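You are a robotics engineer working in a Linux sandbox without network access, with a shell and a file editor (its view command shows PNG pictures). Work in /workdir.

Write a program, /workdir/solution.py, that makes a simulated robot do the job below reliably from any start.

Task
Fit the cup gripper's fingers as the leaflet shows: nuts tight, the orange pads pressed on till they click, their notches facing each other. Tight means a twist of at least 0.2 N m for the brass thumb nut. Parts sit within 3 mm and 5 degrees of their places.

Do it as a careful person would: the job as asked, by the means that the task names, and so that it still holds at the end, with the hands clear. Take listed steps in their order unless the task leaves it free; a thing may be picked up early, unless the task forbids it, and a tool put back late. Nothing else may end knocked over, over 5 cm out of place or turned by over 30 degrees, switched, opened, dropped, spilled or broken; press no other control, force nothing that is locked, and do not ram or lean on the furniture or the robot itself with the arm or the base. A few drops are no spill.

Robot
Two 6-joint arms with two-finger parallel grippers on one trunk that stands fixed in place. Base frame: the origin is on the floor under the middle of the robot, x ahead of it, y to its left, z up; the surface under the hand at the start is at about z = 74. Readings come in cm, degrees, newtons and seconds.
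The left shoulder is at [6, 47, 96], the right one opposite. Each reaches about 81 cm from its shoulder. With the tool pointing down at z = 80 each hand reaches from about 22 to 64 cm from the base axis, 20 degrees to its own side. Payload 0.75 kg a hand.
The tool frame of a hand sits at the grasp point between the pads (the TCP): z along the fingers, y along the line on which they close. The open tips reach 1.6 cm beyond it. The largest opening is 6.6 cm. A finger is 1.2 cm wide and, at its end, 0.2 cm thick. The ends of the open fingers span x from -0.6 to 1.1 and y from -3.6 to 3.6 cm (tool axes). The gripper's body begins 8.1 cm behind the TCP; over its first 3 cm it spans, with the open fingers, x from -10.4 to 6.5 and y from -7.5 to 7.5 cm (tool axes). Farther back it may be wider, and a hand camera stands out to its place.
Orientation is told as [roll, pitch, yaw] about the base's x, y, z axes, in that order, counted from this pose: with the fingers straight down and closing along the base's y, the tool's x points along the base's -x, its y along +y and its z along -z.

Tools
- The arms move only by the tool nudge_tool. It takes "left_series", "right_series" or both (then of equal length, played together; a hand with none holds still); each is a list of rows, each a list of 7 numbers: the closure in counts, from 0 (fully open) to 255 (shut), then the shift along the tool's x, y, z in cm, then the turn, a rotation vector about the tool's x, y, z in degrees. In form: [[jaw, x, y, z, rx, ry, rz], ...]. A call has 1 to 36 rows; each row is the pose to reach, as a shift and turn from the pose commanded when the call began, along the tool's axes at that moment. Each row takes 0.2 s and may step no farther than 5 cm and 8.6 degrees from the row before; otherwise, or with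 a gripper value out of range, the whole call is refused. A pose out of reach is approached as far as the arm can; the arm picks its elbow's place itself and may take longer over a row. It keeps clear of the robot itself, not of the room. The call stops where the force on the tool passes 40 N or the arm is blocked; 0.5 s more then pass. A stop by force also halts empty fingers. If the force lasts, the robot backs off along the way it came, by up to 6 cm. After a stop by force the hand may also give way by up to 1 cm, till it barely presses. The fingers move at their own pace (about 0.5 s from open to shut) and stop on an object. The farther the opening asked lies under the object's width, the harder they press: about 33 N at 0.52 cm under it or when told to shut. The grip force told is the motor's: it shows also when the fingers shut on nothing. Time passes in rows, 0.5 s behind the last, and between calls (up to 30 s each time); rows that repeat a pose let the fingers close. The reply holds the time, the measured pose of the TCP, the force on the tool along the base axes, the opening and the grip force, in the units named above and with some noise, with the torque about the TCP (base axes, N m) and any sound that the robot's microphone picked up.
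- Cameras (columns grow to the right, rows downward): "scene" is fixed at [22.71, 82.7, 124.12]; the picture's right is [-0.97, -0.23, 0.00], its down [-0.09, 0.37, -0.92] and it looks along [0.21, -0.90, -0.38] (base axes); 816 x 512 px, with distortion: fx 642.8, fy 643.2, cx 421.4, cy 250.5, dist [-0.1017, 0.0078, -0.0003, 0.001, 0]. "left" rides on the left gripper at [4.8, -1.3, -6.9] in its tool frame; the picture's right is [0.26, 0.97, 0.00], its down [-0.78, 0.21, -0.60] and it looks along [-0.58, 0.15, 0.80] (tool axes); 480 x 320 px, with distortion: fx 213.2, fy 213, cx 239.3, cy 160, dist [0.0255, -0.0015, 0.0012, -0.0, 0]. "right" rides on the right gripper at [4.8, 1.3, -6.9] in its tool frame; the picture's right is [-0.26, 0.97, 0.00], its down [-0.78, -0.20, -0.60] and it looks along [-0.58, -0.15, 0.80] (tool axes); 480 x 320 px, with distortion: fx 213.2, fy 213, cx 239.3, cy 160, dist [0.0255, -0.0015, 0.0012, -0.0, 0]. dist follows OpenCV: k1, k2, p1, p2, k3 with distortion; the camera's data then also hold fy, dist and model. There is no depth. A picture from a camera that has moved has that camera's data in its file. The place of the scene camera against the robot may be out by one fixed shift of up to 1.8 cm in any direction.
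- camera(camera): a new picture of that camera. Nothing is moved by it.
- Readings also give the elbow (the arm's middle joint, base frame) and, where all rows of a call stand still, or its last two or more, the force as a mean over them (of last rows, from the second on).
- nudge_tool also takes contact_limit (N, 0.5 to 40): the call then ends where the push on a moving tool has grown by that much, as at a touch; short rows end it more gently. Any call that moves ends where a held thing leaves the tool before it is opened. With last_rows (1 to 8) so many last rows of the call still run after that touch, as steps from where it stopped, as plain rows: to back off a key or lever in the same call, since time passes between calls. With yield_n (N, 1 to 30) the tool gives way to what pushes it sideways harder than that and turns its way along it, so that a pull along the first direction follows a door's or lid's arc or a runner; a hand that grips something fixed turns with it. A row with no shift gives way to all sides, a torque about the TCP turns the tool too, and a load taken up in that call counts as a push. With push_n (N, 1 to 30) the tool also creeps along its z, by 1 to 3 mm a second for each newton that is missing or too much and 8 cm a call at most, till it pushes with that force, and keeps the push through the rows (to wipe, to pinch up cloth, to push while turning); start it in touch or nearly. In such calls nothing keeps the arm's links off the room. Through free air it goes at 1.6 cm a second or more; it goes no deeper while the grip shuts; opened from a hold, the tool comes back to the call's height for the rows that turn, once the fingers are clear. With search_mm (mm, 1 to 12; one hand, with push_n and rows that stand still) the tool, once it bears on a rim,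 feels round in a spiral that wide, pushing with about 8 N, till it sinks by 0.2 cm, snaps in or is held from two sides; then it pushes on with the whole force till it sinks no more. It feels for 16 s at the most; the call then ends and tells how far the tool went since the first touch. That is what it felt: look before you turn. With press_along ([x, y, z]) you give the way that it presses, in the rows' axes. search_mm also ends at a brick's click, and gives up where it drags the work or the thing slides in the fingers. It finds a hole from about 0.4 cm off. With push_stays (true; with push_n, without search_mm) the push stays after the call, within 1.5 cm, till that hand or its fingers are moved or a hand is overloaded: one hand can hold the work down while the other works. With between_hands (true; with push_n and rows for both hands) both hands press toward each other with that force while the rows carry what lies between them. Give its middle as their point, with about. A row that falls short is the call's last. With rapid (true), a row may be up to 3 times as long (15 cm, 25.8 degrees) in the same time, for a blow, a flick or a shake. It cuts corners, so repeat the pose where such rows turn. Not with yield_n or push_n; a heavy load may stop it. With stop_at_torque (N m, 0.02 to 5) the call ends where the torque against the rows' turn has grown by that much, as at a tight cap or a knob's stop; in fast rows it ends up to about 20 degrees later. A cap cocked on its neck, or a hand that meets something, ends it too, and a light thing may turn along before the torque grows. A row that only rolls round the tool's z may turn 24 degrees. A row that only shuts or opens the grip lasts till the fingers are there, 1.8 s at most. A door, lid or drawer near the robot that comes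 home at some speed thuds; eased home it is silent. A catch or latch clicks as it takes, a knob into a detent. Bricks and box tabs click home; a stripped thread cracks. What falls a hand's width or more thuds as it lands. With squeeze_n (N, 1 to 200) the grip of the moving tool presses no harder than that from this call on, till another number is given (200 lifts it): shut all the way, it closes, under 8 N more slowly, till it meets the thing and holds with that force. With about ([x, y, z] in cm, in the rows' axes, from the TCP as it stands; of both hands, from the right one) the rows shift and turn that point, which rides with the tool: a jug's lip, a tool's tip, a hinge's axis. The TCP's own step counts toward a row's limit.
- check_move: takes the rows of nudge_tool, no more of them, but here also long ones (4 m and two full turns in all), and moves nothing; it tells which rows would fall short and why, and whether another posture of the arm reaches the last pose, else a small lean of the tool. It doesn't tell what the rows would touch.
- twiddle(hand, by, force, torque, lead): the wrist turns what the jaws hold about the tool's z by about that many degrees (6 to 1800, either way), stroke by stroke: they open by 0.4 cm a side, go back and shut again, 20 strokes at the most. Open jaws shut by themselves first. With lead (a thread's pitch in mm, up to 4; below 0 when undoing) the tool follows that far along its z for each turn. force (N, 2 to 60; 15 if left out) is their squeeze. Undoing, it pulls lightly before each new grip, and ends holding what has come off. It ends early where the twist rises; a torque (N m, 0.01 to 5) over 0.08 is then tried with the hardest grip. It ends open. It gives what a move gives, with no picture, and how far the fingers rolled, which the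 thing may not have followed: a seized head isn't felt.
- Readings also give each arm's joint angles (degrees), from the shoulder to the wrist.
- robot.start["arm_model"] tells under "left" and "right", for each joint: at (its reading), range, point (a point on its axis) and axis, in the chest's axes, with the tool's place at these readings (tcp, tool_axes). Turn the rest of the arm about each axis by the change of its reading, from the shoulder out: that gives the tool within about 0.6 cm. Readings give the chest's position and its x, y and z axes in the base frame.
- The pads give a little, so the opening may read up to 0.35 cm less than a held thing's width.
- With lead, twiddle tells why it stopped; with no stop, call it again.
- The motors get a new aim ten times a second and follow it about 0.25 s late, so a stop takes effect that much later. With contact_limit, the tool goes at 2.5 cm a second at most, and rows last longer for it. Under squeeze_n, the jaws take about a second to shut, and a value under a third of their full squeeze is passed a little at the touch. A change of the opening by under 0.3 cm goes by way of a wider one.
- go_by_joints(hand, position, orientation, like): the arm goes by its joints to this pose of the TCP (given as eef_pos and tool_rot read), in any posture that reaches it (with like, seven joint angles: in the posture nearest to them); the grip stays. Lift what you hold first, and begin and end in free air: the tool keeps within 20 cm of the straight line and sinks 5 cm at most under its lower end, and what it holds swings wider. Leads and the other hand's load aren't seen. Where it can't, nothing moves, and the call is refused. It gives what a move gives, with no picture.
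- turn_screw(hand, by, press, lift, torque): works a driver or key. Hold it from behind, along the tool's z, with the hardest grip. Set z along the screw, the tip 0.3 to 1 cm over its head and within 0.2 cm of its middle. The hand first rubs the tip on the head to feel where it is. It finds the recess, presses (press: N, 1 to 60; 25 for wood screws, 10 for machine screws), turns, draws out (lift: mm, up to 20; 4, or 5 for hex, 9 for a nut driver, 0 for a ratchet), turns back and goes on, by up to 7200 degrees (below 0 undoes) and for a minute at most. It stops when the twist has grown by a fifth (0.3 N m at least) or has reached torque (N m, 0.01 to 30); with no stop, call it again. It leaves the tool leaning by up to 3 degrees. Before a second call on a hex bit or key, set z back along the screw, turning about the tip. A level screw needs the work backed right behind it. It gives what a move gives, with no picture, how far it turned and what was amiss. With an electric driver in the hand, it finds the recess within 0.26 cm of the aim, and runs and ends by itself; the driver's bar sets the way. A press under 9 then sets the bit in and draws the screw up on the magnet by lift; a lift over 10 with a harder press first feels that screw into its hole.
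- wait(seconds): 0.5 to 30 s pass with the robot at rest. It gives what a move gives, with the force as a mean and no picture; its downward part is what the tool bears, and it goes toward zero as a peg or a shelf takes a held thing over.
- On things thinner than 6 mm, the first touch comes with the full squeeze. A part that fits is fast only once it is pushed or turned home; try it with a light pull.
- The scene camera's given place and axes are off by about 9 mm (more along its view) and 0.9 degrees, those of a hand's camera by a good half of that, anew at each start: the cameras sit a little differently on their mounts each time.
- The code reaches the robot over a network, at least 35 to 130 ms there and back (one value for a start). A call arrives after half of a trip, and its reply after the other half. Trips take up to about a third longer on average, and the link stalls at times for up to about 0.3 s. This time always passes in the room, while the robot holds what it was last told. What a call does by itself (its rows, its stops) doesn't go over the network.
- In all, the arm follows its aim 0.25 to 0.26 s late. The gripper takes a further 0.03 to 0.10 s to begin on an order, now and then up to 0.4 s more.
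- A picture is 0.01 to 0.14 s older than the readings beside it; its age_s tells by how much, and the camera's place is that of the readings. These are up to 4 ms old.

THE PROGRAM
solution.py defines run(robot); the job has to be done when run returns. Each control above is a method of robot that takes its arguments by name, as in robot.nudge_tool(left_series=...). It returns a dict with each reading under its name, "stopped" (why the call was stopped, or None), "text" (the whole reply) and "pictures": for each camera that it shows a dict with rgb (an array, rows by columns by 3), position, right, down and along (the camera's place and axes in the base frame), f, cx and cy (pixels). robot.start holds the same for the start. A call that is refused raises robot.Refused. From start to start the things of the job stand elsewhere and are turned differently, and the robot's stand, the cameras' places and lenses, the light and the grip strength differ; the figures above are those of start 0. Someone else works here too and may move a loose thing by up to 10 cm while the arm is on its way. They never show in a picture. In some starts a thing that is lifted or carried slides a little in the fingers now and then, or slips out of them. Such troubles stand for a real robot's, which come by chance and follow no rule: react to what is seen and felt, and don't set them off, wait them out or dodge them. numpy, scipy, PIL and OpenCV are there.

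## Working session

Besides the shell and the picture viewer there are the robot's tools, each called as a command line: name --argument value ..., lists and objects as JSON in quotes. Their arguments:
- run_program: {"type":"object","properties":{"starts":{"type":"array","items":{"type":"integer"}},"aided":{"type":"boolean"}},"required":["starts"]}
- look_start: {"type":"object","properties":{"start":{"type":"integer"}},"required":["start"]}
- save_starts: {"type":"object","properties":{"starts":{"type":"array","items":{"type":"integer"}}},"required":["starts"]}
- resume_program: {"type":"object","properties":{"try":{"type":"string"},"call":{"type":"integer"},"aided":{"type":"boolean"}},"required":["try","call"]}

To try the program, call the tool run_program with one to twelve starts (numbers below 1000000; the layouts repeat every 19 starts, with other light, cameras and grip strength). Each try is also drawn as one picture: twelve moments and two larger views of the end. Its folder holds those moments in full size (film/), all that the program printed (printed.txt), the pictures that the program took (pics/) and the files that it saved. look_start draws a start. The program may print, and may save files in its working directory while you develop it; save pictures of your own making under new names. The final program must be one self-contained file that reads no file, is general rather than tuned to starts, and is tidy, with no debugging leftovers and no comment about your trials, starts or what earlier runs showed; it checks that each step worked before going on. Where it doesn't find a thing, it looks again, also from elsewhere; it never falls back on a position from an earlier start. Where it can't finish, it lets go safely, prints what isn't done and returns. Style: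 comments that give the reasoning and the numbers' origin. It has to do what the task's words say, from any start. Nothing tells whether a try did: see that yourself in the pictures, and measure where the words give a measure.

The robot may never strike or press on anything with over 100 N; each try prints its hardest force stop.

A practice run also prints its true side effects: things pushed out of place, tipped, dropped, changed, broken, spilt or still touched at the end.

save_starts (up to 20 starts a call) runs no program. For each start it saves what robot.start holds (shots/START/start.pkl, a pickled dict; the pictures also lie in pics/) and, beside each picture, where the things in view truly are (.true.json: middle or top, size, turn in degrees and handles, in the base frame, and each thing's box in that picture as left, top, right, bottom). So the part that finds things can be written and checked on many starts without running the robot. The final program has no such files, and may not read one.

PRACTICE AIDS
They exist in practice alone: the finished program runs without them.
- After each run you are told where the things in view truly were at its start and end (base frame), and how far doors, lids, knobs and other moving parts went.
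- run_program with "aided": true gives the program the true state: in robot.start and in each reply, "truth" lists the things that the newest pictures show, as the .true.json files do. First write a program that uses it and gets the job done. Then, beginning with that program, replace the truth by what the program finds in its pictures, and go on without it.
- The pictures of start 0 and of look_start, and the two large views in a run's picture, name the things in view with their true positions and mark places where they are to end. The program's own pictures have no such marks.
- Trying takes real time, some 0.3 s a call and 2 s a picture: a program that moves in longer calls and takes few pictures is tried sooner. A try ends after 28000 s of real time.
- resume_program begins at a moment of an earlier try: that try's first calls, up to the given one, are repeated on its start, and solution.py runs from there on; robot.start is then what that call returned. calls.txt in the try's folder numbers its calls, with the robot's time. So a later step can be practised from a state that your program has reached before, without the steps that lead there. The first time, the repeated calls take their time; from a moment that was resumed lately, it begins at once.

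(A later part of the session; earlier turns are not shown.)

```bash
cd /workdir && cat src/c_vision.py
```

```text
# ------------------------------------------------------------------------------------- pictures

class Picture:
    """One picture, with the camera's pose as read and, once it is fitted, as it truly was."""

    SLANTS = 8  # edge directions that are told apart

    def __init__(self, camera, data):
        self.camera = camera
        self.rgb = cv2.GaussianBlur(np.array(data["rgb"], np.float32), (0, 0), 0.6)
        self.develop()
        self.size = np.array(self.image.shape[1::-1])
        self.focal = np.array([data["f"], data.get("fy", data["f"])])
        self.centre = np.array([data["cx"], data["cy"]])
        self.distortion = np.array(data.get("dist", np.zeros(5)), float)
        self.read = shift(*data["position"])
        axes = np.array([data["right"], data["down"], data["along"]]).T
        self.read[:3, :3] = Rotation.from_matrix(axes).as_matrix()
        self.pose = self.read
        self.joints = None  # of the arm that carries the camera
        self.robot_parts = []  # (shape, pose in the camera's frame) of what the robot hides

    def develop(self):
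        """Brightness, warmth and yellowness. Steel mirrors the mat and differs from it mostly in the
        ratio of red to green, which shadows and highlights don't change; so that is raised."""
        red, green, blue = cv2.split(self.rgb + 1)
        self.warm, self.yellow = np.log(red / green), np.log(green / blue)
        self.mat = np.median(self.warm[(self.warm < -0.12) & (self.yellow > 0.03)][::7].tolist() + [-0.2])
        warmth = 260 * (red - np.float32(np.exp(self.mat)) * green) / np.maximum(np.maximum(red, green), 70)
        self.image = cv2.merge([0.58 * (red + green + blue), warmth, 0.7 * (red - blue)])
        self.edges = self.edge_maps()

    def project(self, points):
        """Pixels of points given in the camera's frame (OpenCV's lens model)."""
        depth = np.maximum(points[..., 2], 1e-3)
        x, y = (points[..., 0] / depth).clip(-2, 2), (points[..., 1] / depth).clip(-2, 2)
        (k1, k2, p1, p2), r2 = self.distortion[:4], x * x + y * y
        radial = 1 + r2 * (k1 + k2 * r2)
        return np.stack([x * radial + 2 * p1 * x * y + p2 * (r2 + 2 * x * x),
                         y * radial + 2 * p2 * x * y + p1 * (r2 + 2 * y * y)], -1) * self.focal + self.centre

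    def contains(self, pixels):
        return ((pixels > 3) & (pixels < self.size - 4)).all(-1)

    def index(self, pixels):
        whole = (pixels + 0.5).astype(int).clip(0, self.size - 1)
        return whole[..., 1], whole[..., 0]

    def slant(self, across):
        return np.round(np.arctan2(across[..., 1], across[..., 0]) / np.pi * self.SLANTS).astype(int) % self.SLANTS

    def normals(self, points, directions):
        along = unit(self.project(points + 0.01 * directions) - self.project(points))
        return along[..., ::-1] * (1, -1)

    def edge_maps(self):
        """For each direction, how clearly (0 to 1) an edge runs that way; 6 grey levels a pixel give a half."""
        gx, gy = (cv2.Sobel(self.image, -1, dx, 1 - dx, scale=1 / 8) for dx in (1, 0))
        xx, xy, yy = (cv2.transform(a * b, np.ones((1, 3))) for a, b in ((gx, gx), (gx, gy), (gy, gy)))
        angles = np.arange(self.SLANTS) * np.pi / self.SLANTS
        across = np.sqrt(np.abs([xx * c * c + 2 * xy * c * s + yy * s * s for c, s in
                                 zip(np.cos(angles), np.sin(angles))]), dtype=np.float32)
        clear = np.maximum(across - 1.2 * np.roll(across, self.SLANTS // 2, 0) - 1.5, 0)
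        return clear / (clear + 6)

    def widened_edges(self):
        """The edge maps as bytes, widened by 0, 1 and 2 pixels to each side."""
        return np.array([[cv2.dilate(np.uint8(255 * m), np.ones((size, size))) for m in self.edges] for size in (1, 3, 5)])

    def tint(self, kind):
        """Where the picture has the kind's colour. Log ratios red/green and green/blue are -0.2, 0.13
        on the mat, 0.0, 0.06 on steel, 0.2, 1.25 on brass and 0.6, 1.0 on the pads."""
        warm, yellow = self.warm, self.yellow
        if kind == "pad":
            return (warm > 0.42) & (yellow > 0.45)
        if kind == "nut":
            return (warm > 0.0) & (warm < 0.42) & (yellow > 0.55)
        return (warm > self.mat + 0.045) & (warm < 0.2) & (yellow < 0.35)

    def depths(self, blockers):
        """For each pixel, how far the view is free of the (shape, pose in the camera's frame) pairs."""
        grid = np.mgrid[:self.size[1]:4, :self.size[0]:4][::-1].reshape(2, -1).T + 1.5
        lens = np.array([[self.focal[0], 0, self.centre[0]], [0, self.focal[1], self.centre[1]], [0, 0, 1]])
        rays = np.c_[cv2.undistortPoints(grid[:, None].copy(), lens, self.distortion)[:, 0], np.ones(len(grid))]
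        depth = np.full(len(grid), 200.0)
        for shape, pose in blockers:
            back = invert(pose)
            depth = np.minimum(depth, shape.entry(back[:3, 3], rotate(back, rays), 0.1))
        return np.float32(depth).reshape(-(-self.size[1] // 4), -1).repeat(4, 0).repeat(4, 1)

    def nearest_edges(self, pixels, normals, reach, shiny):
        """The way along each normal to the likeliest edge (NaN for none), and that edge's contrast."""
        steps = np.arange(-reach - 1, reach + 1.01, 0.5)
        line = pixels[:, None] + steps[:, None] * normals[:, None]
        profile = sum(cv2.remap(self.image, np.float32(line + k * normals[:, None, ::-1] * (1, -1)), None,
                                cv2.INTER_LINEAR, borderMode=cv2.BORDER_REPLICATE) for k in (-1, 0, 1)) / 3
        profile[..., 0] *= 0.35 if shiny else 1  # highlights make false edges
        slope = length(profile[:, 2:] - profile[:, :-2]) / np.sqrt(3)
        before, here, after, steps = slope[:, :-2], slope[:, 1:-1], slope[:, 2:], steps[2:-2]
        peak = (here >= before) & (here > after) & (here > 3.0)  # the grain gives up to 3 grey levels
        best = np.arange(len(here)), (peak * np.sqrt(here) * np.exp(-0.5 * (steps / (0.6 * reach)) ** 2)).argmax(1)
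        fine = 0.25 * (before - after)[best] / np.minimum((before - 2 * here + after)[best], -1e-6)
        return np.where(peak[best], steps[best[1]] + fine, np.nan), here[best]


class Fit:
    """A shape fitted to the edges of one picture, starting from an expected pose and its spread."""

    def __init__(self, picture, shape, expected, spread, blockers, seed=0):
        self.picture, self.shape, self.expected, self.blockers = picture, shape, expected, blockers
        self.spread, self.offset, self.shiny = spread, np.zeros(6), shape is SHAPES["dowel"]
        self.count = self.match = self.blur = 0
        self.least = 0.33 if self.shiny else 0.52
        self.sample()
        if self.count >= 8:
            self.blur = np.sqrt(np.einsum("ij,jk,ik->i", self.slopes, spread, self.slopes).mean())
            if self.blur > 1.5:
                self.rough_search(np.random.default_rng(seed))
            for reach in (3.5, 2.5, 2.0):
                if self.sample() >= 8:
                    self.refine(reach)

    @property
    def pose(self):
        return self.expected @ twist(self.offset)

    @property
    def good(self):
        """Right fits match 0.65 to 0.95 of the edges, and less on a dowel, whose sides mirror the mat.
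        The wider the search, the more edges match by chance."""
        return self.match > self.least + 0.015 * min(self.blur, 8) and self.surprise < 5

    def sample(self):
        """Picks edge points 3 pixels apart that nothing hides, and how the pose moves them."""
        picture, pose = self.picture, self.pose
        points, directions, ids = self.shape.outline(invert(pose)[:3, 3], 3 / picture.focal[0])
        seen = place(pose, points)
        keep = np.flatnonzero(picture.contains(picture.project(seen)))
        for shape, where in self.blockers:
            back = invert(where)
            keep = keep[~shape.hides(back[:3, 3], place(back, seen[keep]), grow=0.08, short=0.3)]
        self.points, self.ids, self.count, self.match = points[keep], ids[keep], len(keep), 0
        self.shares = np.bincount(self.ids)[self.ids] ** -0.6  # long edges alone fit in many places
        self.pixels = picture.project(seen[keep])
        self.normals = picture.normals(seen[keep], rotate(pose, directions[keep]))
        moved = picture.project(place(pose @ twist(1e-4 * np.eye(6)), self.points))
        self.slopes = ((moved - self.pixels) * self.normals).sum(-1).T / 1e-4
        return self.count

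    def rough_search(self, random):
        """Draws poses from the spread and closes in on those whose edges lie on the picture's."""
        picture, shares = self.picture, np.cumsum(self.shares)
        every = np.unique(np.searchsorted(shares, np.linspace(0, shares[-1], 150)))
        points, slants = self.points[every], picture.slant(self.normals[every])
        low = (self.pixels.min(0) - 4 * self.blur - 12).astype(int).clip(0)
        high = (self.pixels.max(0) + 4 * self.blur + 12).astype(int).clip(None, picture.size)
        maps = picture.edges[:, low[1]:high[1], low[0]:high[0]]
        maps = [m - cv2.blur(m, (21, 21)) for m in maps]  # clutter counts for nothing
        spread = 2 * self.spread
        for width in np.geomspace(np.clip(self.blur / 3, 1.2, 4), 1, 4 if self.blur < 5 else 8):
            soft = np.array([cv2.GaussianBlur(m, (0, 0), width) for m in maps])
            tries = random.multivariate_normal(self.offset, spread, 500 if self.blur < 5 else 2000, check_valid="ignore")
            pixels = picture.project(place(self.expected @ twist(tries), points))
            column, row = np.moveaxis((pixels - low + 0.5).astype(int).clip(0, high - low - 1), -1, 0)
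            best = tries[np.argsort(-soft[slants, row, column].sum(1))[:30]]
            self.offset, spread = best[:4].mean(0), 1.3 * np.cov(best.T)

    def refine(self, reach):
        """One robust least-squares step. Shading shifts a whole edge by some 0.35 pixels, so an edge
        counts as two measurements at most; edges that crowd each other are easily mistaken."""
        gaps, contrast = self.picture.nearest_edges(self.pixels, self.normals, reach, self.shiny)
        found, gaps = np.isfinite(gaps), np.nan_to_num(gaps)
        weights = found * contrast / (contrast + 8) / np.maximum(np.bincount(self.ids)[self.ids] / 2, 2) / 0.35 ** 2
        pairs = cKDTree(self.pixels).query_pairs(3.5, output_type="ndarray")
        a, b = pairs.T
        crowded = (self.ids[a] != self.ids[b]) & (abs((self.normals[a] * self.normals[b]).sum(1)) > 0.9)
        weights[pairs[crowded].ravel()] *= 0.2
        wanted = gaps + self.slopes @ self.offset
        for _ in range(6):
            robust = weights / (1 + ((wanted - self.slopes @ self.offset) / (reach / 4)) ** 2)
            self.information = self.slopes.T @ (self.slopes * robust[:, None])
            self.offset = self.spread @ np.linalg.solve(np.eye(6) + self.information @ self.spread,
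                                                        self.slopes.T @ (robust * wanted))
        left = wanted - self.slopes @ self.offset
        self.pull = self.slopes.T @ (robust * left)
        self.surprise = np.sqrt(abs(self.offset @ self.pull))  # in standard deviations of the spread
        self.hits = found & (abs(left) < 1.0)
        self.match = np.average(self.hits, weights=self.shares)


# -------------------------------------------------------------------------------------- the map

class Thing:
    def __init__(self, kind):
        self.kind, self.shape = kind, SHAPES[kind]
        self.holder = None  # the hand that carries it; its pose is then kept in the tool frame
        self.side = None  # the side of the body on which it has been fitted
        self.sight = None  # True or False where the last picture showed it, or showed it missing


class Map:
    """Poses of things, cameras and arms in one Kalman filter. Each entry has six error terms.

    A hand camera truly is at base * links(readings + offsets) * sway * mount. Base, offsets and
    mount are fixed for a start. Sway is the little that they leave, and fades as the arm moves.
    """

    SWAY = np.r_[[0.05] * 3, [0.12 * DEG] * 3]

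    def __init__(self, start):
        self.frames, self.slots, self.spread, self.things = {}, {}, np.zeros((0, 0)), []
        self.shoulders, self.mounts, self.offsets, self.last_tool = {}, {}, {}, {}
        self.target = None  # the thing that is being fetched or carried
        # The spreads are the task's figures for cameras and readings, taken a little wide.
        self.enter("scene", Picture("scene", start["pictures"]["scene"]).read, [1.2, 1.2, 1.5] + [1.0 * DEG] * 3)
        for hand in ("left", "right"):
            self.shoulders[hand] = shift(*np.add(start["chest position"], start["arm_model"][hand]["point"][1]))
            self.mounts[hand] = invert(tool_reading(start, hand)) @ Picture(hand, start["pictures"][hand]).read
            self.offsets[hand], self.last_tool[hand] = np.zeros(6), np.eye(4)
            self.enter((hand, "base"), self.shoulders[hand], [0.5] * 3 + [0.3 * DEG] * 3)
            self.enter((hand, "offsets"), None, np.array([1.0, 0.8, 0.8, 3.5, 3.0, 3.5]) * DEG)
            self.enter((hand, "sway"), np.eye(4), self.SWAY)
            self.enter((hand, "mount"), self.mounts[hand], [0.35, 0.35, 0.6] + [0.35 * DEG] * 3)
        self.priors = {key: self.spread[slot, slot].copy() for key, slot in self.slots.items()}

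    def enter(self, key, pose, deviations):
        """Sets an entry, unrelated to all others."""
        if key not in self.slots:
            self.slots[key] = slice(len(self.spread), len(self.spread) + 6)
            self.spread = np.pad(self.spread, (0, 6))
        slot = self.slots[key]
        self.frames[key] = pose
        self.spread[slot] = self.spread[:, slot] = 0
        self.spread[slot, slot] = np.diag(np.square(deviations))

    def loosen(self, thing, slide, rise, tilt, turn):
        """Admits that a thing may have moved: sideways, up, and about level and upright axes."""
        pose = self.pose(thing)
        axes = adjoint(invert(pose) @ shift(*self.middle(thing)))
        if thing.kind in ROUND:
            axes[5] = 0
        slot = self.slots[thing]
        self.spread[slot, slot] += axes @ np.diag(np.square([slide, slide, rise, tilt, tilt, turn])) @ axes.T

    def loosen_held(self, thing, slide, swing):
        """Admits that a thing may have slid between the fingertips, or swung about the pinch."""
        axes = adjoint(invert(self.frames[thing]) @ shift(TIP_X, 0, PAD_Z))
        if thing.kind in ROUND:
            axes[5] = 0
        slot = self.slots[thing]
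        self.spread[slot, slot] += axes @ np.diag(np.square([slide, slide / 3, slide, swing / 3, swing, swing / 3])) @ axes.T

    def put(self, thing, pose, *looseness):
        if thing not in self.things:
            self.things.append(thing)
        thing.holder = None
        self.enter(thing, pose, np.zeros(6))
        self.loosen(thing, *looseness)

    def put_in_hand(self, thing, hand, pose, *looseness):
        thing.holder = hand
        self.enter(thing, pose, np.zeros(6))
        self.loosen_held(thing, *looseness)

    def tool(self, hand, joints):
        return self.frames[hand, "base"] @ links(joints + self.offsets[hand])[-1] @ self.frames[hand, "sway"]

    def joints(self, hand, tools):
        """The joint readings at which the tool truly has these poses."""
        from_base = invert(self.frames[hand, "base"]) @ tools @ invert(self.frames[hand, "sway"])
        return joints_for(from_base) - self.offsets[hand]

    def pose(self, thing):
        return self.last_tool[thing.holder] @ self.frames[thing] if thing.holder else self.frames[thing]

    def middle(self, thing):
        return place(self.pose(thing), [thing.shape.middle])[0]

    def camera(self, picture):
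        hand = picture.camera
        return self.frames[hand] if hand == "scene" else self.tool(hand, picture.joints) @ self.frames[hand, "mount"]

    def moved(self, hand, joints):
        """Takes note of an arm's move: its sway is another one after some 15 cm or 40 degrees."""
        way = untwist(invert(self.last_tool[hand]) @ self.tool(hand, joints))
        keep, slot = np.exp(-length(way[:3]) / 15 - length(way[3:]) / (40 * DEG)), self.slots[hand, "sway"]
        self.frames[hand, "sway"] = twist(keep * untwist(self.frames[hand, "sway"]))
        self.spread[slot] *= keep
        self.spread[:, slot] *= keep
        self.spread[slot, slot] += np.diag((1 - keep ** 2) * self.SWAY ** 2)
        self.last_tool[hand] = self.tool(hand, joints)

    def effect(self, key, pose):
        """The twist that the error terms give an entry which stands at this pose."""
        out = np.zeros((6, len(self.spread)))
        out[:, self.slots[key]] = adjoint(pose)
        return out

    def tool_effect(self, hand, joints):
        base = self.frames[hand, "base"]
        out = self.effect((hand, "base"), base) + self.effect((hand, "sway"), self.tool(hand, joints))
        out[:, self.slots[hand, "offsets"]] = adjoint(base) @ joint_twists(joints + self.offsets[hand])
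        return out

    def in_view(self, picture, thing):
        """A thing's pose in a camera's frame (for None, the tool's), and how the error terms move it."""
        hand = picture.camera
        if thing is None or thing.holder == hand:
            mount = self.frames[hand, "mount"]
            pose = np.eye(4) if thing is None else self.frames[thing]
            effect = (0 if thing is None else self.effect(thing, pose)) - self.effect((hand, "mount"), mount)
            return invert(mount) @ pose, adjoint(invert(pose)) @ effect
        camera, pose = self.camera(picture), self.frames[thing]
        effect = self.effect(thing, pose) - self.effect(hand if hand == "scene" else (hand, "mount"), camera)
        if hand != "scene":
            effect -= self.tool_effect(hand, picture.joints)
        return invert(camera) @ pose, adjoint(invert(pose)) @ effect

    def fit(self, picture, thing):
        expected, effect = self.in_view(picture, thing)
        spread = effect @ self.spread @ effect.T
        if thing is None:
            return Fit(picture, OPEN_JAWS, expected, spread, [])
        others = [other for other in self.things if other is not thing and other.holder in (None, picture.camera)]
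        back = invert(self.camera(picture))
        blockers = picture.robot_parts + [(other.shape, back @ self.pose(other)) for other in others]
        fit = Fit(picture, thing.shape, expected, spread, blockers)
        for seed in range(1, 1 + min(int(fit.blur / 3), 4)):  # a wide search may end in the wrong place
            fit = max(fit, Fit(picture, thing.shape, expected, spread, blockers, seed), key=lambda fit: fit.match)
        return fit

    def absorb(self, fit, thing):
        """The filter's update, made twice over since the first errors are large."""
        total = np.zeros(len(self.spread))
        for _ in range(2):
            pose, effect = self.in_view(fit.picture, thing)
            gain = self.spread @ effect.T @ np.linalg.inv(np.eye(6) + fit.information @ effect @ self.spread @ effect.T)
            step = gain @ (fit.pull - fit.information @ (untwist(invert(fit.pose) @ pose) - effect @ total)) - total
            total += step
            for key, slot in self.slots.items():
                if self.frames[key] is None:
                    self.offsets[key[0]] = self.offsets[key[0]] + step[slot]
                else:
                    self.frames[key] = self.frames[key] @ twist(step[slot])
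        self.spread -= gain @ fit.information @ effect @ self.spread
        self.spread = (self.spread + self.spread.T) / 2
        if fit.picture.joints is not None:
            self.last_tool[fit.picture.camera] = self.tool(fit.picture.camera, fit.picture.joints)

    def study(self, camera, data, opening=None):
        """Fits all that is known to a new picture, large things first, and returns the picture."""
        picture = Picture(camera, data)
        if camera != "scene":
            picture.joints = joints_for(invert(self.shoulders[camera]) @ picture.read @ invert(self.mounts[camera]))
            self.moved(camera, picture.joints)
            if opening > FULL_OPENING - 0.1:  # the open fingers show where the camera sits on the hand
                fit = self.fit(picture, None)
                if fit.match > 0.6 and fit.surprise < 6:
                    self.absorb(fit, None)
            picture.robot_parts = [(jaws(opening), invert(self.frames[camera, "mount"]))]
        for thing in sorted(self.things, key=lambda thing: list(SHAPES).index(thing.kind)):
            self.check(picture, thing)
        picture.pose = self.camera(picture)
        return picture

    def distrust(self, camera):
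        """Gives back half of the first doubt about a camera and its arm, after a fit that misled."""
        for key, prior in self.priors.items():
            if camera in (key, key[0]):
                self.spread[self.slots[key], self.slots[key]] += prior / 4

    def second_thoughts(self, fit, thing):
        """A thing mostly stays as it was, which tells more than one picture can. So a slip in the
        fingers or a push on the table is only admitted where it fits clearly better."""
        for slide, swing in ((0.5, 1 * DEG), (0.6, 15 * DEG)):
            if fit.count < 8 or fit.match > fit.least + 0.27:
                break
            before = self.spread.copy()
            if thing.holder:
                self.loosen_held(thing, slide, swing)
            else:
                self.loosen(thing, slide, 0, 0, swing)
            wider = self.fit(fit.picture, thing)
            if wider.good and wider.match > fit.match + 0.13:
                fit = wider
            else:
                self.spread = before
        return fit

    def check(self, picture, thing):
        """Takes a thing's fit if it is good; a poor one in plain view means that the thing is gone."""
        thing.sight = None
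        if thing.holder not in (None, picture.camera):
            return
        fit = self.fit(picture, thing)
        if thing.kind == "body" and fit.count > 100 and not fit.good:  # it is bolted down: the fault is ours
            self.distrust(picture.camera)
            fit = self.fit(picture, thing)
        if thing is self.target:
            fit = self.second_thoughts(fit, thing)
        if fit.count < 8 or fit.blur > fit.count / 3 and not thing.holder:
            return  # too little shows to be told from its surroundings
        if fit.good:
            self.absorb(fit, thing)
            thing.sight = True
            if thing.kind == "leaflet":  # its print is full of false edges, so it must not sway the calibration
                self.loosen(thing, 0.7, 0.1, 0.2 * DEG, 1 * DEG)
        elif fit.count > 20 and fit.match < 0.75 * fit.least:
            thing.sight = False
```

```bash
cd /workdir && cat src/d_search.py src/e_arm.py src/f_cell.py
```

```text
# ------------------------------------------------------------------------- searching in pictures

@functools.lru_cache(None)
def aspect(kind, bearing, elevation):
    """48 edge points and directions of a kind as seen from one side, given in steps of 15 degrees."""
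    shape = SHAPES[kind]
    way = (spin(Z, bearing * 15 * DEG) @ spin(Y, -elevation * 15 * DEG))[:3, 0]
    points, directions, _ = shape.outline(shape.middle + way * (25 + 2 * shape.radius), shape.radius / 1500)
    chosen = np.linspace(0, len(points) - 1, 48).astype(int)
    return np.stack([points[chosen], directions[chosen]])


class Search:
    """Scores poses of one kind by colour and edges in several pictures at once. What is printed on
    the leaflet, or lines up by chance, fails in the views from other sides."""

    def __init__(self, kind, pictures, known):
        self.kind, self.known, self.views = kind, known, []
        for picture in pictures:
            back = invert(picture.pose)
            depth = picture.depths(picture.robot_parts + [(shape, back @ pose) for shape, pose in known])
            if kind != "body":  # broad dark patches are the robot
                dark = np.uint8(picture.rgb.max(2) < 60)
                depth[cv2.morphologyEx(dark, cv2.MORPH_OPEN, np.ones((15, 15))) > 0] = 0
            for shape, pose in known:  # their edges are spoken for
                pixels = picture.project(place(back @ pose, shape.outline(invert(back @ pose)[:3, 3], 0.004)[0]))
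                for step in itertools.product((-1, 0, 1), repeat=2):
                    depth[picture.index(pixels + step)] = 0
            self.views.append((picture, back, depth, picture.tint(kind)))

    @staticmethod
    def sights(picture, depth, points):
        """Pixel indices of points, and their weights: none if hidden, less if small in the picture."""
        pixels = picture.project(points)
        at = picture.index(pixels)
        seen = picture.contains(pixels) & (points[..., 2] > 1) & (points[..., 2] < depth[at])
        return at, seen * np.minimum(picture.focal[0] / 7 / np.maximum(points[..., 2], 1), 1)

    def colour(self, poses, cores):
        total, weight = 0, 0.15 * len(cores)
        for picture, back, depth, tint in self.views:
            at, seen = self.sights(picture, depth, place(back @ poses, cores))
            total, weight = total + (tint[at] * seen).sum(1), weight + seen.sum(1)
        return total / weight

    def edges(self, poses, slack):
        """The clearness of the edges, each of which may lie slack pixels off. It is the geometric
        mean over six stretches of the outline, so that one strong edge of something else won't do."""
        total, weight = 0, 0.5  # half a view's worth of doubt
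        for picture, back, depth, _ in self.views:
            seen_as = back @ poses
            eye = unit(invert(seen_as)[:, :3, 3] - SHAPES[self.kind].middle)
            sides = np.round(np.c_[np.arctan2(eye[:, 1], eye[:, 0]), np.arcsin(eye[:, 2])] / (15 * DEG)).astype(int)
            _, first, which = np.unique(sides @ (100, 1), return_index=True, return_inverse=True)
            table = np.array([aspect(self.kind, *sides[i].tolist()) for i in first])[which]
            points = place(seen_as, table[:, 0])
            at, seen = self.sights(picture, depth, points)
            clear = picture.widened_edges[slack][(picture.slant(picture.normals(points, rotate(seen_as, table[:, 1]))), *at)]
            sums, counts = ((v * seen).reshape(-1, 6, 8).sum(2) for v in (clear / 255, 1))
            merit = np.exp(np.log((sums + 0.2) / (counts + 1) + 0.02).mean(1))
            total, weight = total + merit * seen.mean(1), weight + seen.mean(1)
        return total / weight

    def best(self, spots, rest, turns):
        """The best score and pose of a kind lying one way on any of the spots, with any of the turns."""
        cores, random = CORES[self.kind], np.random.default_rng(0)
        plain = self.kind in ROUND and rest[2, 2] > 0.9

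        def poses(tries):
            return shift(*tries[:, :3].T) @ spin(Z, tries[:, 3]) @ rest

        def top(tries, measure, count, share=0.0):
            """The best tries, as far as they have a share of the highest score."""
            scores = np.concatenate([measure(poses(tries[i:i + 20000])) for i in range(0, len(tries), 20000)])
            order = np.argsort(-scores)[:count]
            return tries[order[scores[order] >= share * scores.max()] if share else order], scores.max()

        def merit(slack, strict=True):
            def measure(poses):
                edges = self.edges(poses, slack)
                if strict and self.kind == "dowel":  # a strip that looks like a dowel goes on beyond its ends
                    edges -= 0.8 * np.maximum(*[self.edges(poses @ shift(z=way), slack) for way in (-4, 4)])
                return edges * self.colour(poses, cores) * self.free(poses)
            return measure

        tries, score = top(np.c_[spots, np.zeros(len(spots))], lambda poses: self.colour(poses, cores[:1]), 4000, 0.5)
        if score < 0.3:
            return 0.0, None
        if not plain:
            tries = np.c_[tries[:, :3].repeat(len(turns), 0), np.tile(turns, len(tries))]
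        tries, _ = top(tries, lambda poses: self.colour(poses, cores), 100000 // len(self.views), 0.7)
        tries, _ = top(tries, merit(2, strict=False), 1500)
        tries, score = top(tries, merit(2), 30)
        for slack, step, count in ((1, 0.3, 10), (0, 0.15, 4), (0, 0.06, 1)):
            jitter = random.normal(0, step, (1200 // len(tries), len(tries), 4)) * (1, 1, 0, 0 if plain else 0.25)
            tries, score = top(np.vstack([tries, *(tries + jitter)]), merit(slack), count)
        return score, poses(tries)[0]

    def free(self, poses):
        """Whether the poses leave the known things their room; the cores lie about 0.6 cm deep."""
        cores = place(poses, CORES[self.kind])
        return np.all([shape.distance(place(invert(pose), cores)).min(1) > 0.45 for shape, pose in self.known], axis=0)
# -------------------------------------------------------------------------------- moving an arm

class Trouble(Exception):
    """A step did not work out; the caller looks again and tries anew."""


def resample(path, stride, turn):
    """The joint path without its first point, cut into steps of the tool no longer than given."""
    steps = untwist(invert(links(path[:-1])[-1]) @ links(path[1:])[-1])
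    counts = np.ceil(np.max([length(steps[:, :3]) / stride, length(steps[:, 3:]) / turn,
                             abs(np.diff(path, axis=0)).max(1) / (1.5 * turn)], axis=0)).clip(1)
    return np.vstack([np.linspace(a, b, int(n) + 1)[1:] for a, b, n in zip(path, path[1:], counts)])


class Arm:
    """Brings the joint readings to wanted values, to about 1 mm at the tool.

    Each joint sags under gravity and only starts when its aim leads by its friction play. Both
    are added to the aims. The robot takes rows relative to its last aim, which it does not tell;
    so that is tracked here, and corrected from where the joints come to rest.
    """

    def __init__(self, robot, hand, shoulder):
        self.robot, self.hand, self.shoulder = robot, hand, shoulder
        self.closure, self.sounds = 0, ""
        self.read(robot.start)
        self.lose_aim()

    def read(self, reply):
        mirror = 1 if self.hand == "right" else np.array([-1, 1, 1, -1, 1, -1])
        joints = np.delete(reply[self.hand + "_joint angles"], 2) * DEG * mirror
        # The position is told far more finely than the angles, so it has the last word.
        tcp, twists = links(joints)[-1][:3, 3], joint_twists(joints)
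        miss = reply[self.hand + "_eef_pos"] - self.shoulder[:3, 3] - tcp
        self.joints = joints + np.linalg.pinv(twists[:3] + np.cross(twists[3:].T, tcp).T) @ miss
        self.opening, self.stopped = reply[self.hand + "_grip_width"], reply.get("stopped")
        self.sounds += str(reply.get("heard", ""))

    @staticmethod
    def yielding(joints):
        """Each joint's sag and play, as identified for this type of arm; the play grows with the load."""
        _, shoulder, elbow, roll, bend, wrist, _ = links(joints)
        upper, fore, hand = rotate(shoulder, UPPER_ARM) / 30, elbow[:3, 2], wrist[:3, 2]
        pitch = shoulder[:3, 1]
        sag = DEG * np.array([0, np.cross(UP, 0.83 * upper + 0.72 * fore) @ pitch,
                              np.cross(UP, 0.44 * fore + 0.21 * hand) @ pitch, np.cross(UP, 0.39 * hand) @ roll[:3, 2],
                              np.cross(UP, 0.44 * hand) @ bend[:3, 1], np.cross(UP, -0.49 * wrist[:3, 0]) @ hand])
        return sag, DEG * np.array([0.22, 0.11, 0.24, 0.09, 0.09, 0.28]) + 0.46 * abs(sag)

    def lose_aim(self):
        """After the robot has changed its aim by itself, the middle of the play is the best guess."""
        self.aim = self.joints - self.yielding(self.joints)[0]
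        self.doubt = np.full(6, (0.7 * DEG) ** 2)

    def send(self, rows, **options):
        rows = [[self.closure, *np.r_[row[:3], row[3:] / DEG].round(4).tolist()] for row in rows]
        try:
            self.read(self.robot.nudge_tool(**{self.hand + "_series": rows}, **options))
        except self.robot.Refused as refusal:
            raise Trouble("a move was refused: %s" % refusal) from None
        if self.stopped:
            self.lose_aim()

    def steer(self, aims, **options):
        """Takes the aim through the given ones, in rows just inside their limits."""
        aims = resample(np.vstack([self.aim, aims]), 4.8, 8.2 * DEG * (3 if options.get("rapid") else 1))
        self.stopped = None
        while len(aims) and not self.stopped:
            rows = untwist(invert(links(self.aim)[-1]) @ links(aims[:36])[-1])
            rows = rows[np.maximum.accumulate(length(rows[:, 3:])) < 155 * DEG]  # rotation vectors wrap at 180
            self.aim, aims = aims[len(rows) - 1], aims[len(rows):]
            self.send(rows, **options)

    def follow(self, path, stride=3.0, turn=7 * DEG, free=True, **options):
        """Moves through the joint readings of path. Unless the way is free, falling short tells
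        nothing about the aim."""
        aims, at, moved = [self.aim], self.joints, np.zeros(6, bool)
        for joints in resample(np.vstack([self.joints, path]), stride, turn):
            sag, play = self.yielding(joints)
            moves = abs(joints - at) > 0.03 * DEG
            aims.append(np.where(moves, joints - sag + np.sign(joints - at) * play, aims[-1]))
            at, moved = np.where(moves, joints, at), moved | moves
        self.steer(aims[1:], **options)
        if free and not self.stopped:  # a joint rests within some 0.13 degrees of where it should
            self.doubt += (0.08 * DEG) ** 2
            gain = moved * self.doubt / (self.doubt + (0.13 * DEG) ** 2)
            self.aim, self.doubt = self.aim + gain * (self.joints - at), (1 - gain) * self.doubt

    def relax(self):
        """Stops pressing, so that the hand doesn't spring forward when it lets go."""
        self.steer(self.joints - self.yielding(self.joints)[0])

    def set_jaws(self, opening):
        """Opens or shuts to a width. The second row lets the fingers come to rest."""
        self.closure = round(255 * (1 - min(opening / FULL_OPENING, 1)))
        self.send(np.zeros((2, 6)))


# --------------------------------------------------------- the work cell: safe moves and looking

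HANDS = ("left", "right")
STOCK = {"block": 1, "finger": 2, "pad": 2, "nut": 2, "dowel": 2}  # the easiest to find come first
TRAVEL_GAP = 3.0  # fast rows cut corners by a centimetre or so


def hanging(bearing, lean, roll=0.0):
    """A tool pointing down, its tips swung out by lean towards a bearing, then rolled.
    Unrolled, it closes level and has its camera on the side that it leans away from."""
    return spin(Z, bearing) @ spin(Y, np.pi - lean) @ spin(Z, roll)


# High up before its own shoulder, a hand is out of the other's way.
PARKED = joints_for(shift(31, 0, 19) @ hanging(0, 30 * DEG))


def table_grid(x0, x1, y0, y1, step):
    spots = np.mgrid[x0:x1:step, y0:y1:step].reshape(2, -1).T
    return np.c_[spots, np.full(len(spots), TABLE)]


class Cell:
    def __init__(self, robot):
        self.robot, self.map = robot, Map(robot.start)
        self.arms = {hand: Arm(robot, hand, self.map.shoulders[hand]) for hand in HANDS}
        self.random = np.random.default_rng(0)
        self.lenses = {hand: Picture(hand, robot.start["pictures"][hand]) for hand in HANDS}
        self.body = Thing("body")
        self.last_seen = {}  # for a kind of which one has gone missing, where it was

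    # ---- where things are

    def tool(self, hand):
        return self.map.tool(hand, self.arms[hand].joints)

    def things(self, kind):
        return [thing for thing in self.map.things if thing.kind == kind]

    def missing(self):
        return [kind for kind, count in STOCK.items() for _ in range(count - len(self.things(kind)))]

    def forget(self, thing):
        self.last_seen[thing.kind] = self.map.middle(thing)
        self.map.things.remove(thing)

    def held(self, hand):
        return next((thing for thing in self.map.things if thing.holder == hand), None)

    def standing(self, skip=()):
        return [(thing.shape, self.map.pose(thing)) for thing in self.map.things if not thing.holder and thing not in skip]

    def gaps(self, shape, poses, skip=(), floor=TABLE):
        """How clear a shape is of the floor and of everything on the table, at each of the poses."""
        gaps = [clearance(shape, poses, other, where) for other, where in self.standing(skip)]
        return np.min([*gaps, place(poses, np.vstack(shape.corners))[..., 2].min(1) - floor], axis=0)

    def hand_gaps(self, hand, tools):
        """How clear a travelling hand and its load are at each of the tool poses, of the other hand
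        too. It keeps above the small parts, which may get moved, and above all while one is missing."""
        floor = TABLE + (FINGER_TOP - 1 if self.missing() else 2)
        shapes = [(PALM, np.eye(4)), (jaws(self.arms[hand].opening), np.eye(4))]
        if load := self.held(hand):
            shapes.append((load.shape, self.map.frames[load]))
        gaps = [self.gaps(shape, tools @ pose, floor=floor) for shape, pose in shapes]
        return np.min([*gaps, clearance(PALM, tools, PALM, self.tool(HANDS[hand == "left"]), 10.0) - 6], axis=0)

    # ---- moving

    def drive(self, hand, path, **options):
        """Follows a joint path. Returns True if a torque limit ended it; any other stop is trouble."""
        arm = self.arms[hand]
        arm.follow(path, **options)
        self.map.moved(hand, arm.joints)
        if arm.stopped and "torque grew" not in arm.stopped:
            raise Trouble(arm.stopped)
        return bool(arm.stopped)

    def way(self, hand, goal):
        """A clear joint path to goal: straight if it can, else with the hand raised from the shoulder."""
        start = self.arms[hand].joints
        for lifts in sorted(itertools.product((0, 6, 12, 20, 30), repeat=2), key=sum):
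            vias = [ends + lift * DEG * np.array([0, -1, 0, 0, 0.5, 0]) for ends, lift in zip((start, goal), lifts)]
            path = np.array([start, *[via.clip(JOINT_LOW, JOINT_HIGH) for via, lift in zip(vias, lifts) if lift], goal])
            tools = self.map.tool(hand, np.vstack([start, resample(path, 2.0, 8 * DEG)]))
            gaps = self.hand_gaps(hand, tools)
            # The ends may be closer to things; from there the gap has to open steadily.
            opens = [gaps[end] - 0.2 + 0.15 * length(tools[:, :3, 3] - tools[end, :3, 3]) for end in (0, -1)]
            if (gaps >= np.minimum(np.min(opens, axis=0), TRAVEL_GAP)).all():
                return path[1:]
        return None

    def travel(self, hand, goal):
        path = self.way(hand, goal)
        if path is None:
            raise Trouble("no clear way for the %s hand" % hand)
        self.drive(hand, path)

    def go(self, hand, tool):
        self.park(HANDS[hand == "left"])
        self.travel(hand, self.map.joints(hand, tool))

    def trace(self, hand, tools, **options):
        """Moves the tool through poses, using up the margin of reach that the plans leave."""
        path, slack = self.map.joints(hand, tools), np.array([3, 2, 10, 5, 6, 6]) * DEG
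        if ((path < JOINT_LOW - slack) | (path > JOINT_HIGH + slack)).any():
            raise Trouble("out of the %s hand's reach" % hand)
        return self.drive(hand, path, **options)

    def straight(self, hand, target, stride=1.0, **options):
        start = self.tool(hand)
        way = untwist(invert(start) @ target)
        count = int(max(length(way[:3]) / stride, length(way[3:]) / (6 * DEG))) + 1
        self.trace(hand, start @ twist(np.outer(np.arange(1, count + 1) / count, way)), **options)

    def park(self, hand):
        if abs(self.arms[hand].joints - PARKED).max() > 5 * DEG:
            self.travel(hand, PARKED)

    # ---- looking

    def look(self, camera):
        reply = self.robot.camera(camera=camera)
        if camera == "scene":
            return self.map.study(camera, reply["pictures"][camera])
        self.arms[camera].sounds += str(reply.get("heard", ""))
        return self.map.study(camera, reply["pictures"][camera], self.arms[camera].opening)

    def viewpoints(self, hand, points, nearest, farthest, count=500):
        """Random clear poses from which a hand's camera looks at one of the points, past the
        fingers. Returns their joints and how well (0 to 1) each shows each point."""
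        draw, lens, mount = self.random.uniform, self.lenses[hand], self.map.frames[hand, "mount"]
        bearing = draw(-np.pi, np.pi, count)
        tools = hanging(bearing, draw(0, 35 * DEG, count), draw(-np.pi, np.pi, count))
        rays = unit(np.c_[draw(-0.3, 0.3, count), draw(-0.5, -0.15, count), np.ones(count)])
        aimed = place(mount, rays * draw(nearest, farthest, (count, 1)))
        tools[:, :3, 3] = self.random.choice(points, count) - rotate(tools, aimed[:, None])[:, 0]
        tools = tools[within_reach(self.map.joints(hand, tools))]
        tools = tools[self.hand_gaps(hand, tools) > TRAVEL_GAP] if len(tools) else tools
        depth, shows = lens.depths([(jaws(FULL_OPENING), invert(mount))]), np.zeros((len(tools), len(points)))
        for camera, row in zip(tools @ mount, shows):
            row[:] = Search.sights(lens, depth, place(invert(camera), points))[1]
            for shape, pose in self.standing():
                if shape.radius > 5:
                    back, seen = invert(pose), np.flatnonzero(row)
                    row[seen] *= ~shape.hides(place(back, camera[None, :3, 3])[0], place(back, points[seen]), short=2.5)
        return self.map.joints(hand, tools), shows

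    def survey(self, hand, points, nearest, farthest, most, wanted=None):
        """Yields the pictures that show most of what is still wanted of the points, which lessens."""
        wanted = np.ones(len(points)) if wanted is None else wanted
        joints, shows = self.viewpoints(hand, points, nearest, farthest)
        spots, arm = self.map.tool(hand, joints)[:, :3, 3], self.arms[hand]
        while most and len(joints):
            gains = shows @ wanted / (1 + 0.15 * abs(joints - arm.joints).max(1))
            best = gains.argmax()
            if gains[best] < 0.02 * len(points):
                return
            if self.way(hand, joints[best]) is not None:
                self.go(hand, self.map.tool(hand, joints[best]))
                if arm.closure:
                    arm.set_jaws(FULL_OPENING)
                yield self.look(hand)
                wanted *= 1 - 0.6 * shows[best]
                most -= 1
            shows[length(spots - spots[best]) < nearest / 4] = 0  # the next one from elsewhere

    def nearest_first(self, point):
        return sorted(HANDS, key=lambda hand: length(self.map.shoulders[hand][:3, 3] - point))

    def confirm(self, thing):
        """Whether a close look from any of several sides shows a thing where the map has it."""
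        middle = self.map.middle(thing)
        views = (view for hand in self.nearest_first(middle) for view in self.survey(hand, middle[None], 15, 24, 3))
        return any(thing.sight for _ in itertools.islice(views, 3))

    def search(self, kind, pictures, spots, upright=False, skip=()):
        """The best score and pose of one more thing of a kind. Upright is likeliest, so it wins ties."""
        for picture in pictures:
            picture.pose = self.map.camera(picture)
        search = Search(kind, pictures, self.standing(skip))
        turns = np.arange(-30, 31, 5) if kind == "leaflet" else np.arange(0, 360, 10)  # the leaflet faces the robot
        found = [search.best(spots, rest, turns * DEG) for rest in rests(kind)[:1 if upright else None]]
        return max(((score * (0.9 if i else 1), pose) for i, (score, pose) in enumerate(found)), key=lambda pair: pair[0])

    def add(self, kind, pictures, spots, upright=False):
        """Enters the best find on the map. Right ones score 0.4 or more, and dowels from 0.14 up."""
        score, pose = self.search(kind, pictures, spots, upright)
        if score < (0.09 if kind == "dowel" else 0.22):
            return None
        thing = Thing(kind)
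        self.map.put(thing, pose, 0.3, 0.05, 0.5 * DEG, 4 * DEG)
        return thing

    def find_body(self):
        """Finds the body and the leaflet in the scene picture; failing that, with the hands moved aside."""
        scene = self.map.study("scene", self.robot.start["pictures"]["scene"])
        for hand in (*HANDS, None):
            _, pose = self.search("body", [scene], table_grid(28, 72, -32, 32, 1.0), upright=True, skip=[self.body])
            if pose is not None:
                self.map.put(self.body, pose, 4.0, 0.0, 0.0, 5 * DEG)
                self.map.check(scene, self.body)
            if self.body.sight:
                break
            if hand is None:
                raise Trouble("the gripper's body is not to be seen")
            self.drive(hand, [PARKED])
            scene = self.look("scene")
        x, y, _ = self.map.middle(self.body)
        _, pose = self.search("leaflet", [scene], table_grid(x + 5, x + 30, y - 22, y + 22, 1.0), upright=True)
        self.map.put(Thing("leaflet"), pose, 2.0, 0.1, 0.3 * DEG, 3 * DEG)
        return scene

    def work_area(self, step, spread=36):
        """Spots on the table round the body, and on the body itself, that an arm can reach."""
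        x, y, _ = self.map.middle(self.body)
        spots, sky = table_grid(x - 30, x + 22, y - spread, y + spread, step), np.array([x, y, 2000.0])
        for thing in self.map.things:
            back = invert(self.map.pose(thing))
            if thing.kind == "leaflet":
                spots = spots[thing.shape.distance(place(back, spots + 0.6 * UP)) > 0.3]
            elif thing is self.body or thing.kind == "finger" and thing.side:
                way = thing.shape.entry(place(back, [sky])[0], rotate(back, spots - sky))
                spots = sky + np.minimum(way, 1)[:, None] * (spots - sky)
        return spots[np.min([length(spots - shoulder[:3, 3]) for shoulder in self.map.shoulders.values()], axis=0) < 79]

    def take_stock(self):
        """Has each hand look at the body from two sides, which calibrates it, and then over the table."""
        pictures, area = [self.find_body()], self.work_area(2.0)
        area = area[area[:, 2] < TABLE + 1]
        wanted = np.ones(len(area))
        for hand in HANDS:
            jaw_tops = place(self.map.pose(self.body), [(x, y, JAW_TOP) for x in (-2, 2) for y in (-12, -6, 0, 6, 12)])
            pictures += self.survey(hand, jaw_tops, 18, 26, 2)
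            pictures += self.survey(hand, area, 24, 34, 6, wanted)
        spots = self.work_area(0.5)
        for kind in self.missing():
            self.add(kind, pictures, spots[spots[:, 2] < TABLE + 1], upright=kind != "dowel")

    def find(self, kind):
        """Looks for a missing thing, however it lies: round where it was, then all over the table."""
        near, pictures = self.last_seen.get(kind, self.map.middle(self.body)), []
        for reach, views in ((14, 4), (100, 6))[kind not in self.last_seen:]:
            area, spots = (grid[length((grid - near)[:, :2]) < reach] for grid in (self.work_area(2, 44), self.work_area(0.5, 44)))
            wanted = np.ones(len(area))
            for hand in self.nearest_first(near) if len(area) else ():
                pictures += self.survey(hand, area, 20, 32, views, wanted)
            for _ in range(3):
                thing = len(spots) and self.add(kind, pictures, spots)
                if not thing:
                    break
                if self.confirm(thing):
                    return
                spots = spots[length((spots - self.map.middle(thing))[:, :2]) > 3]
                self.map.things.remove(thing)
```

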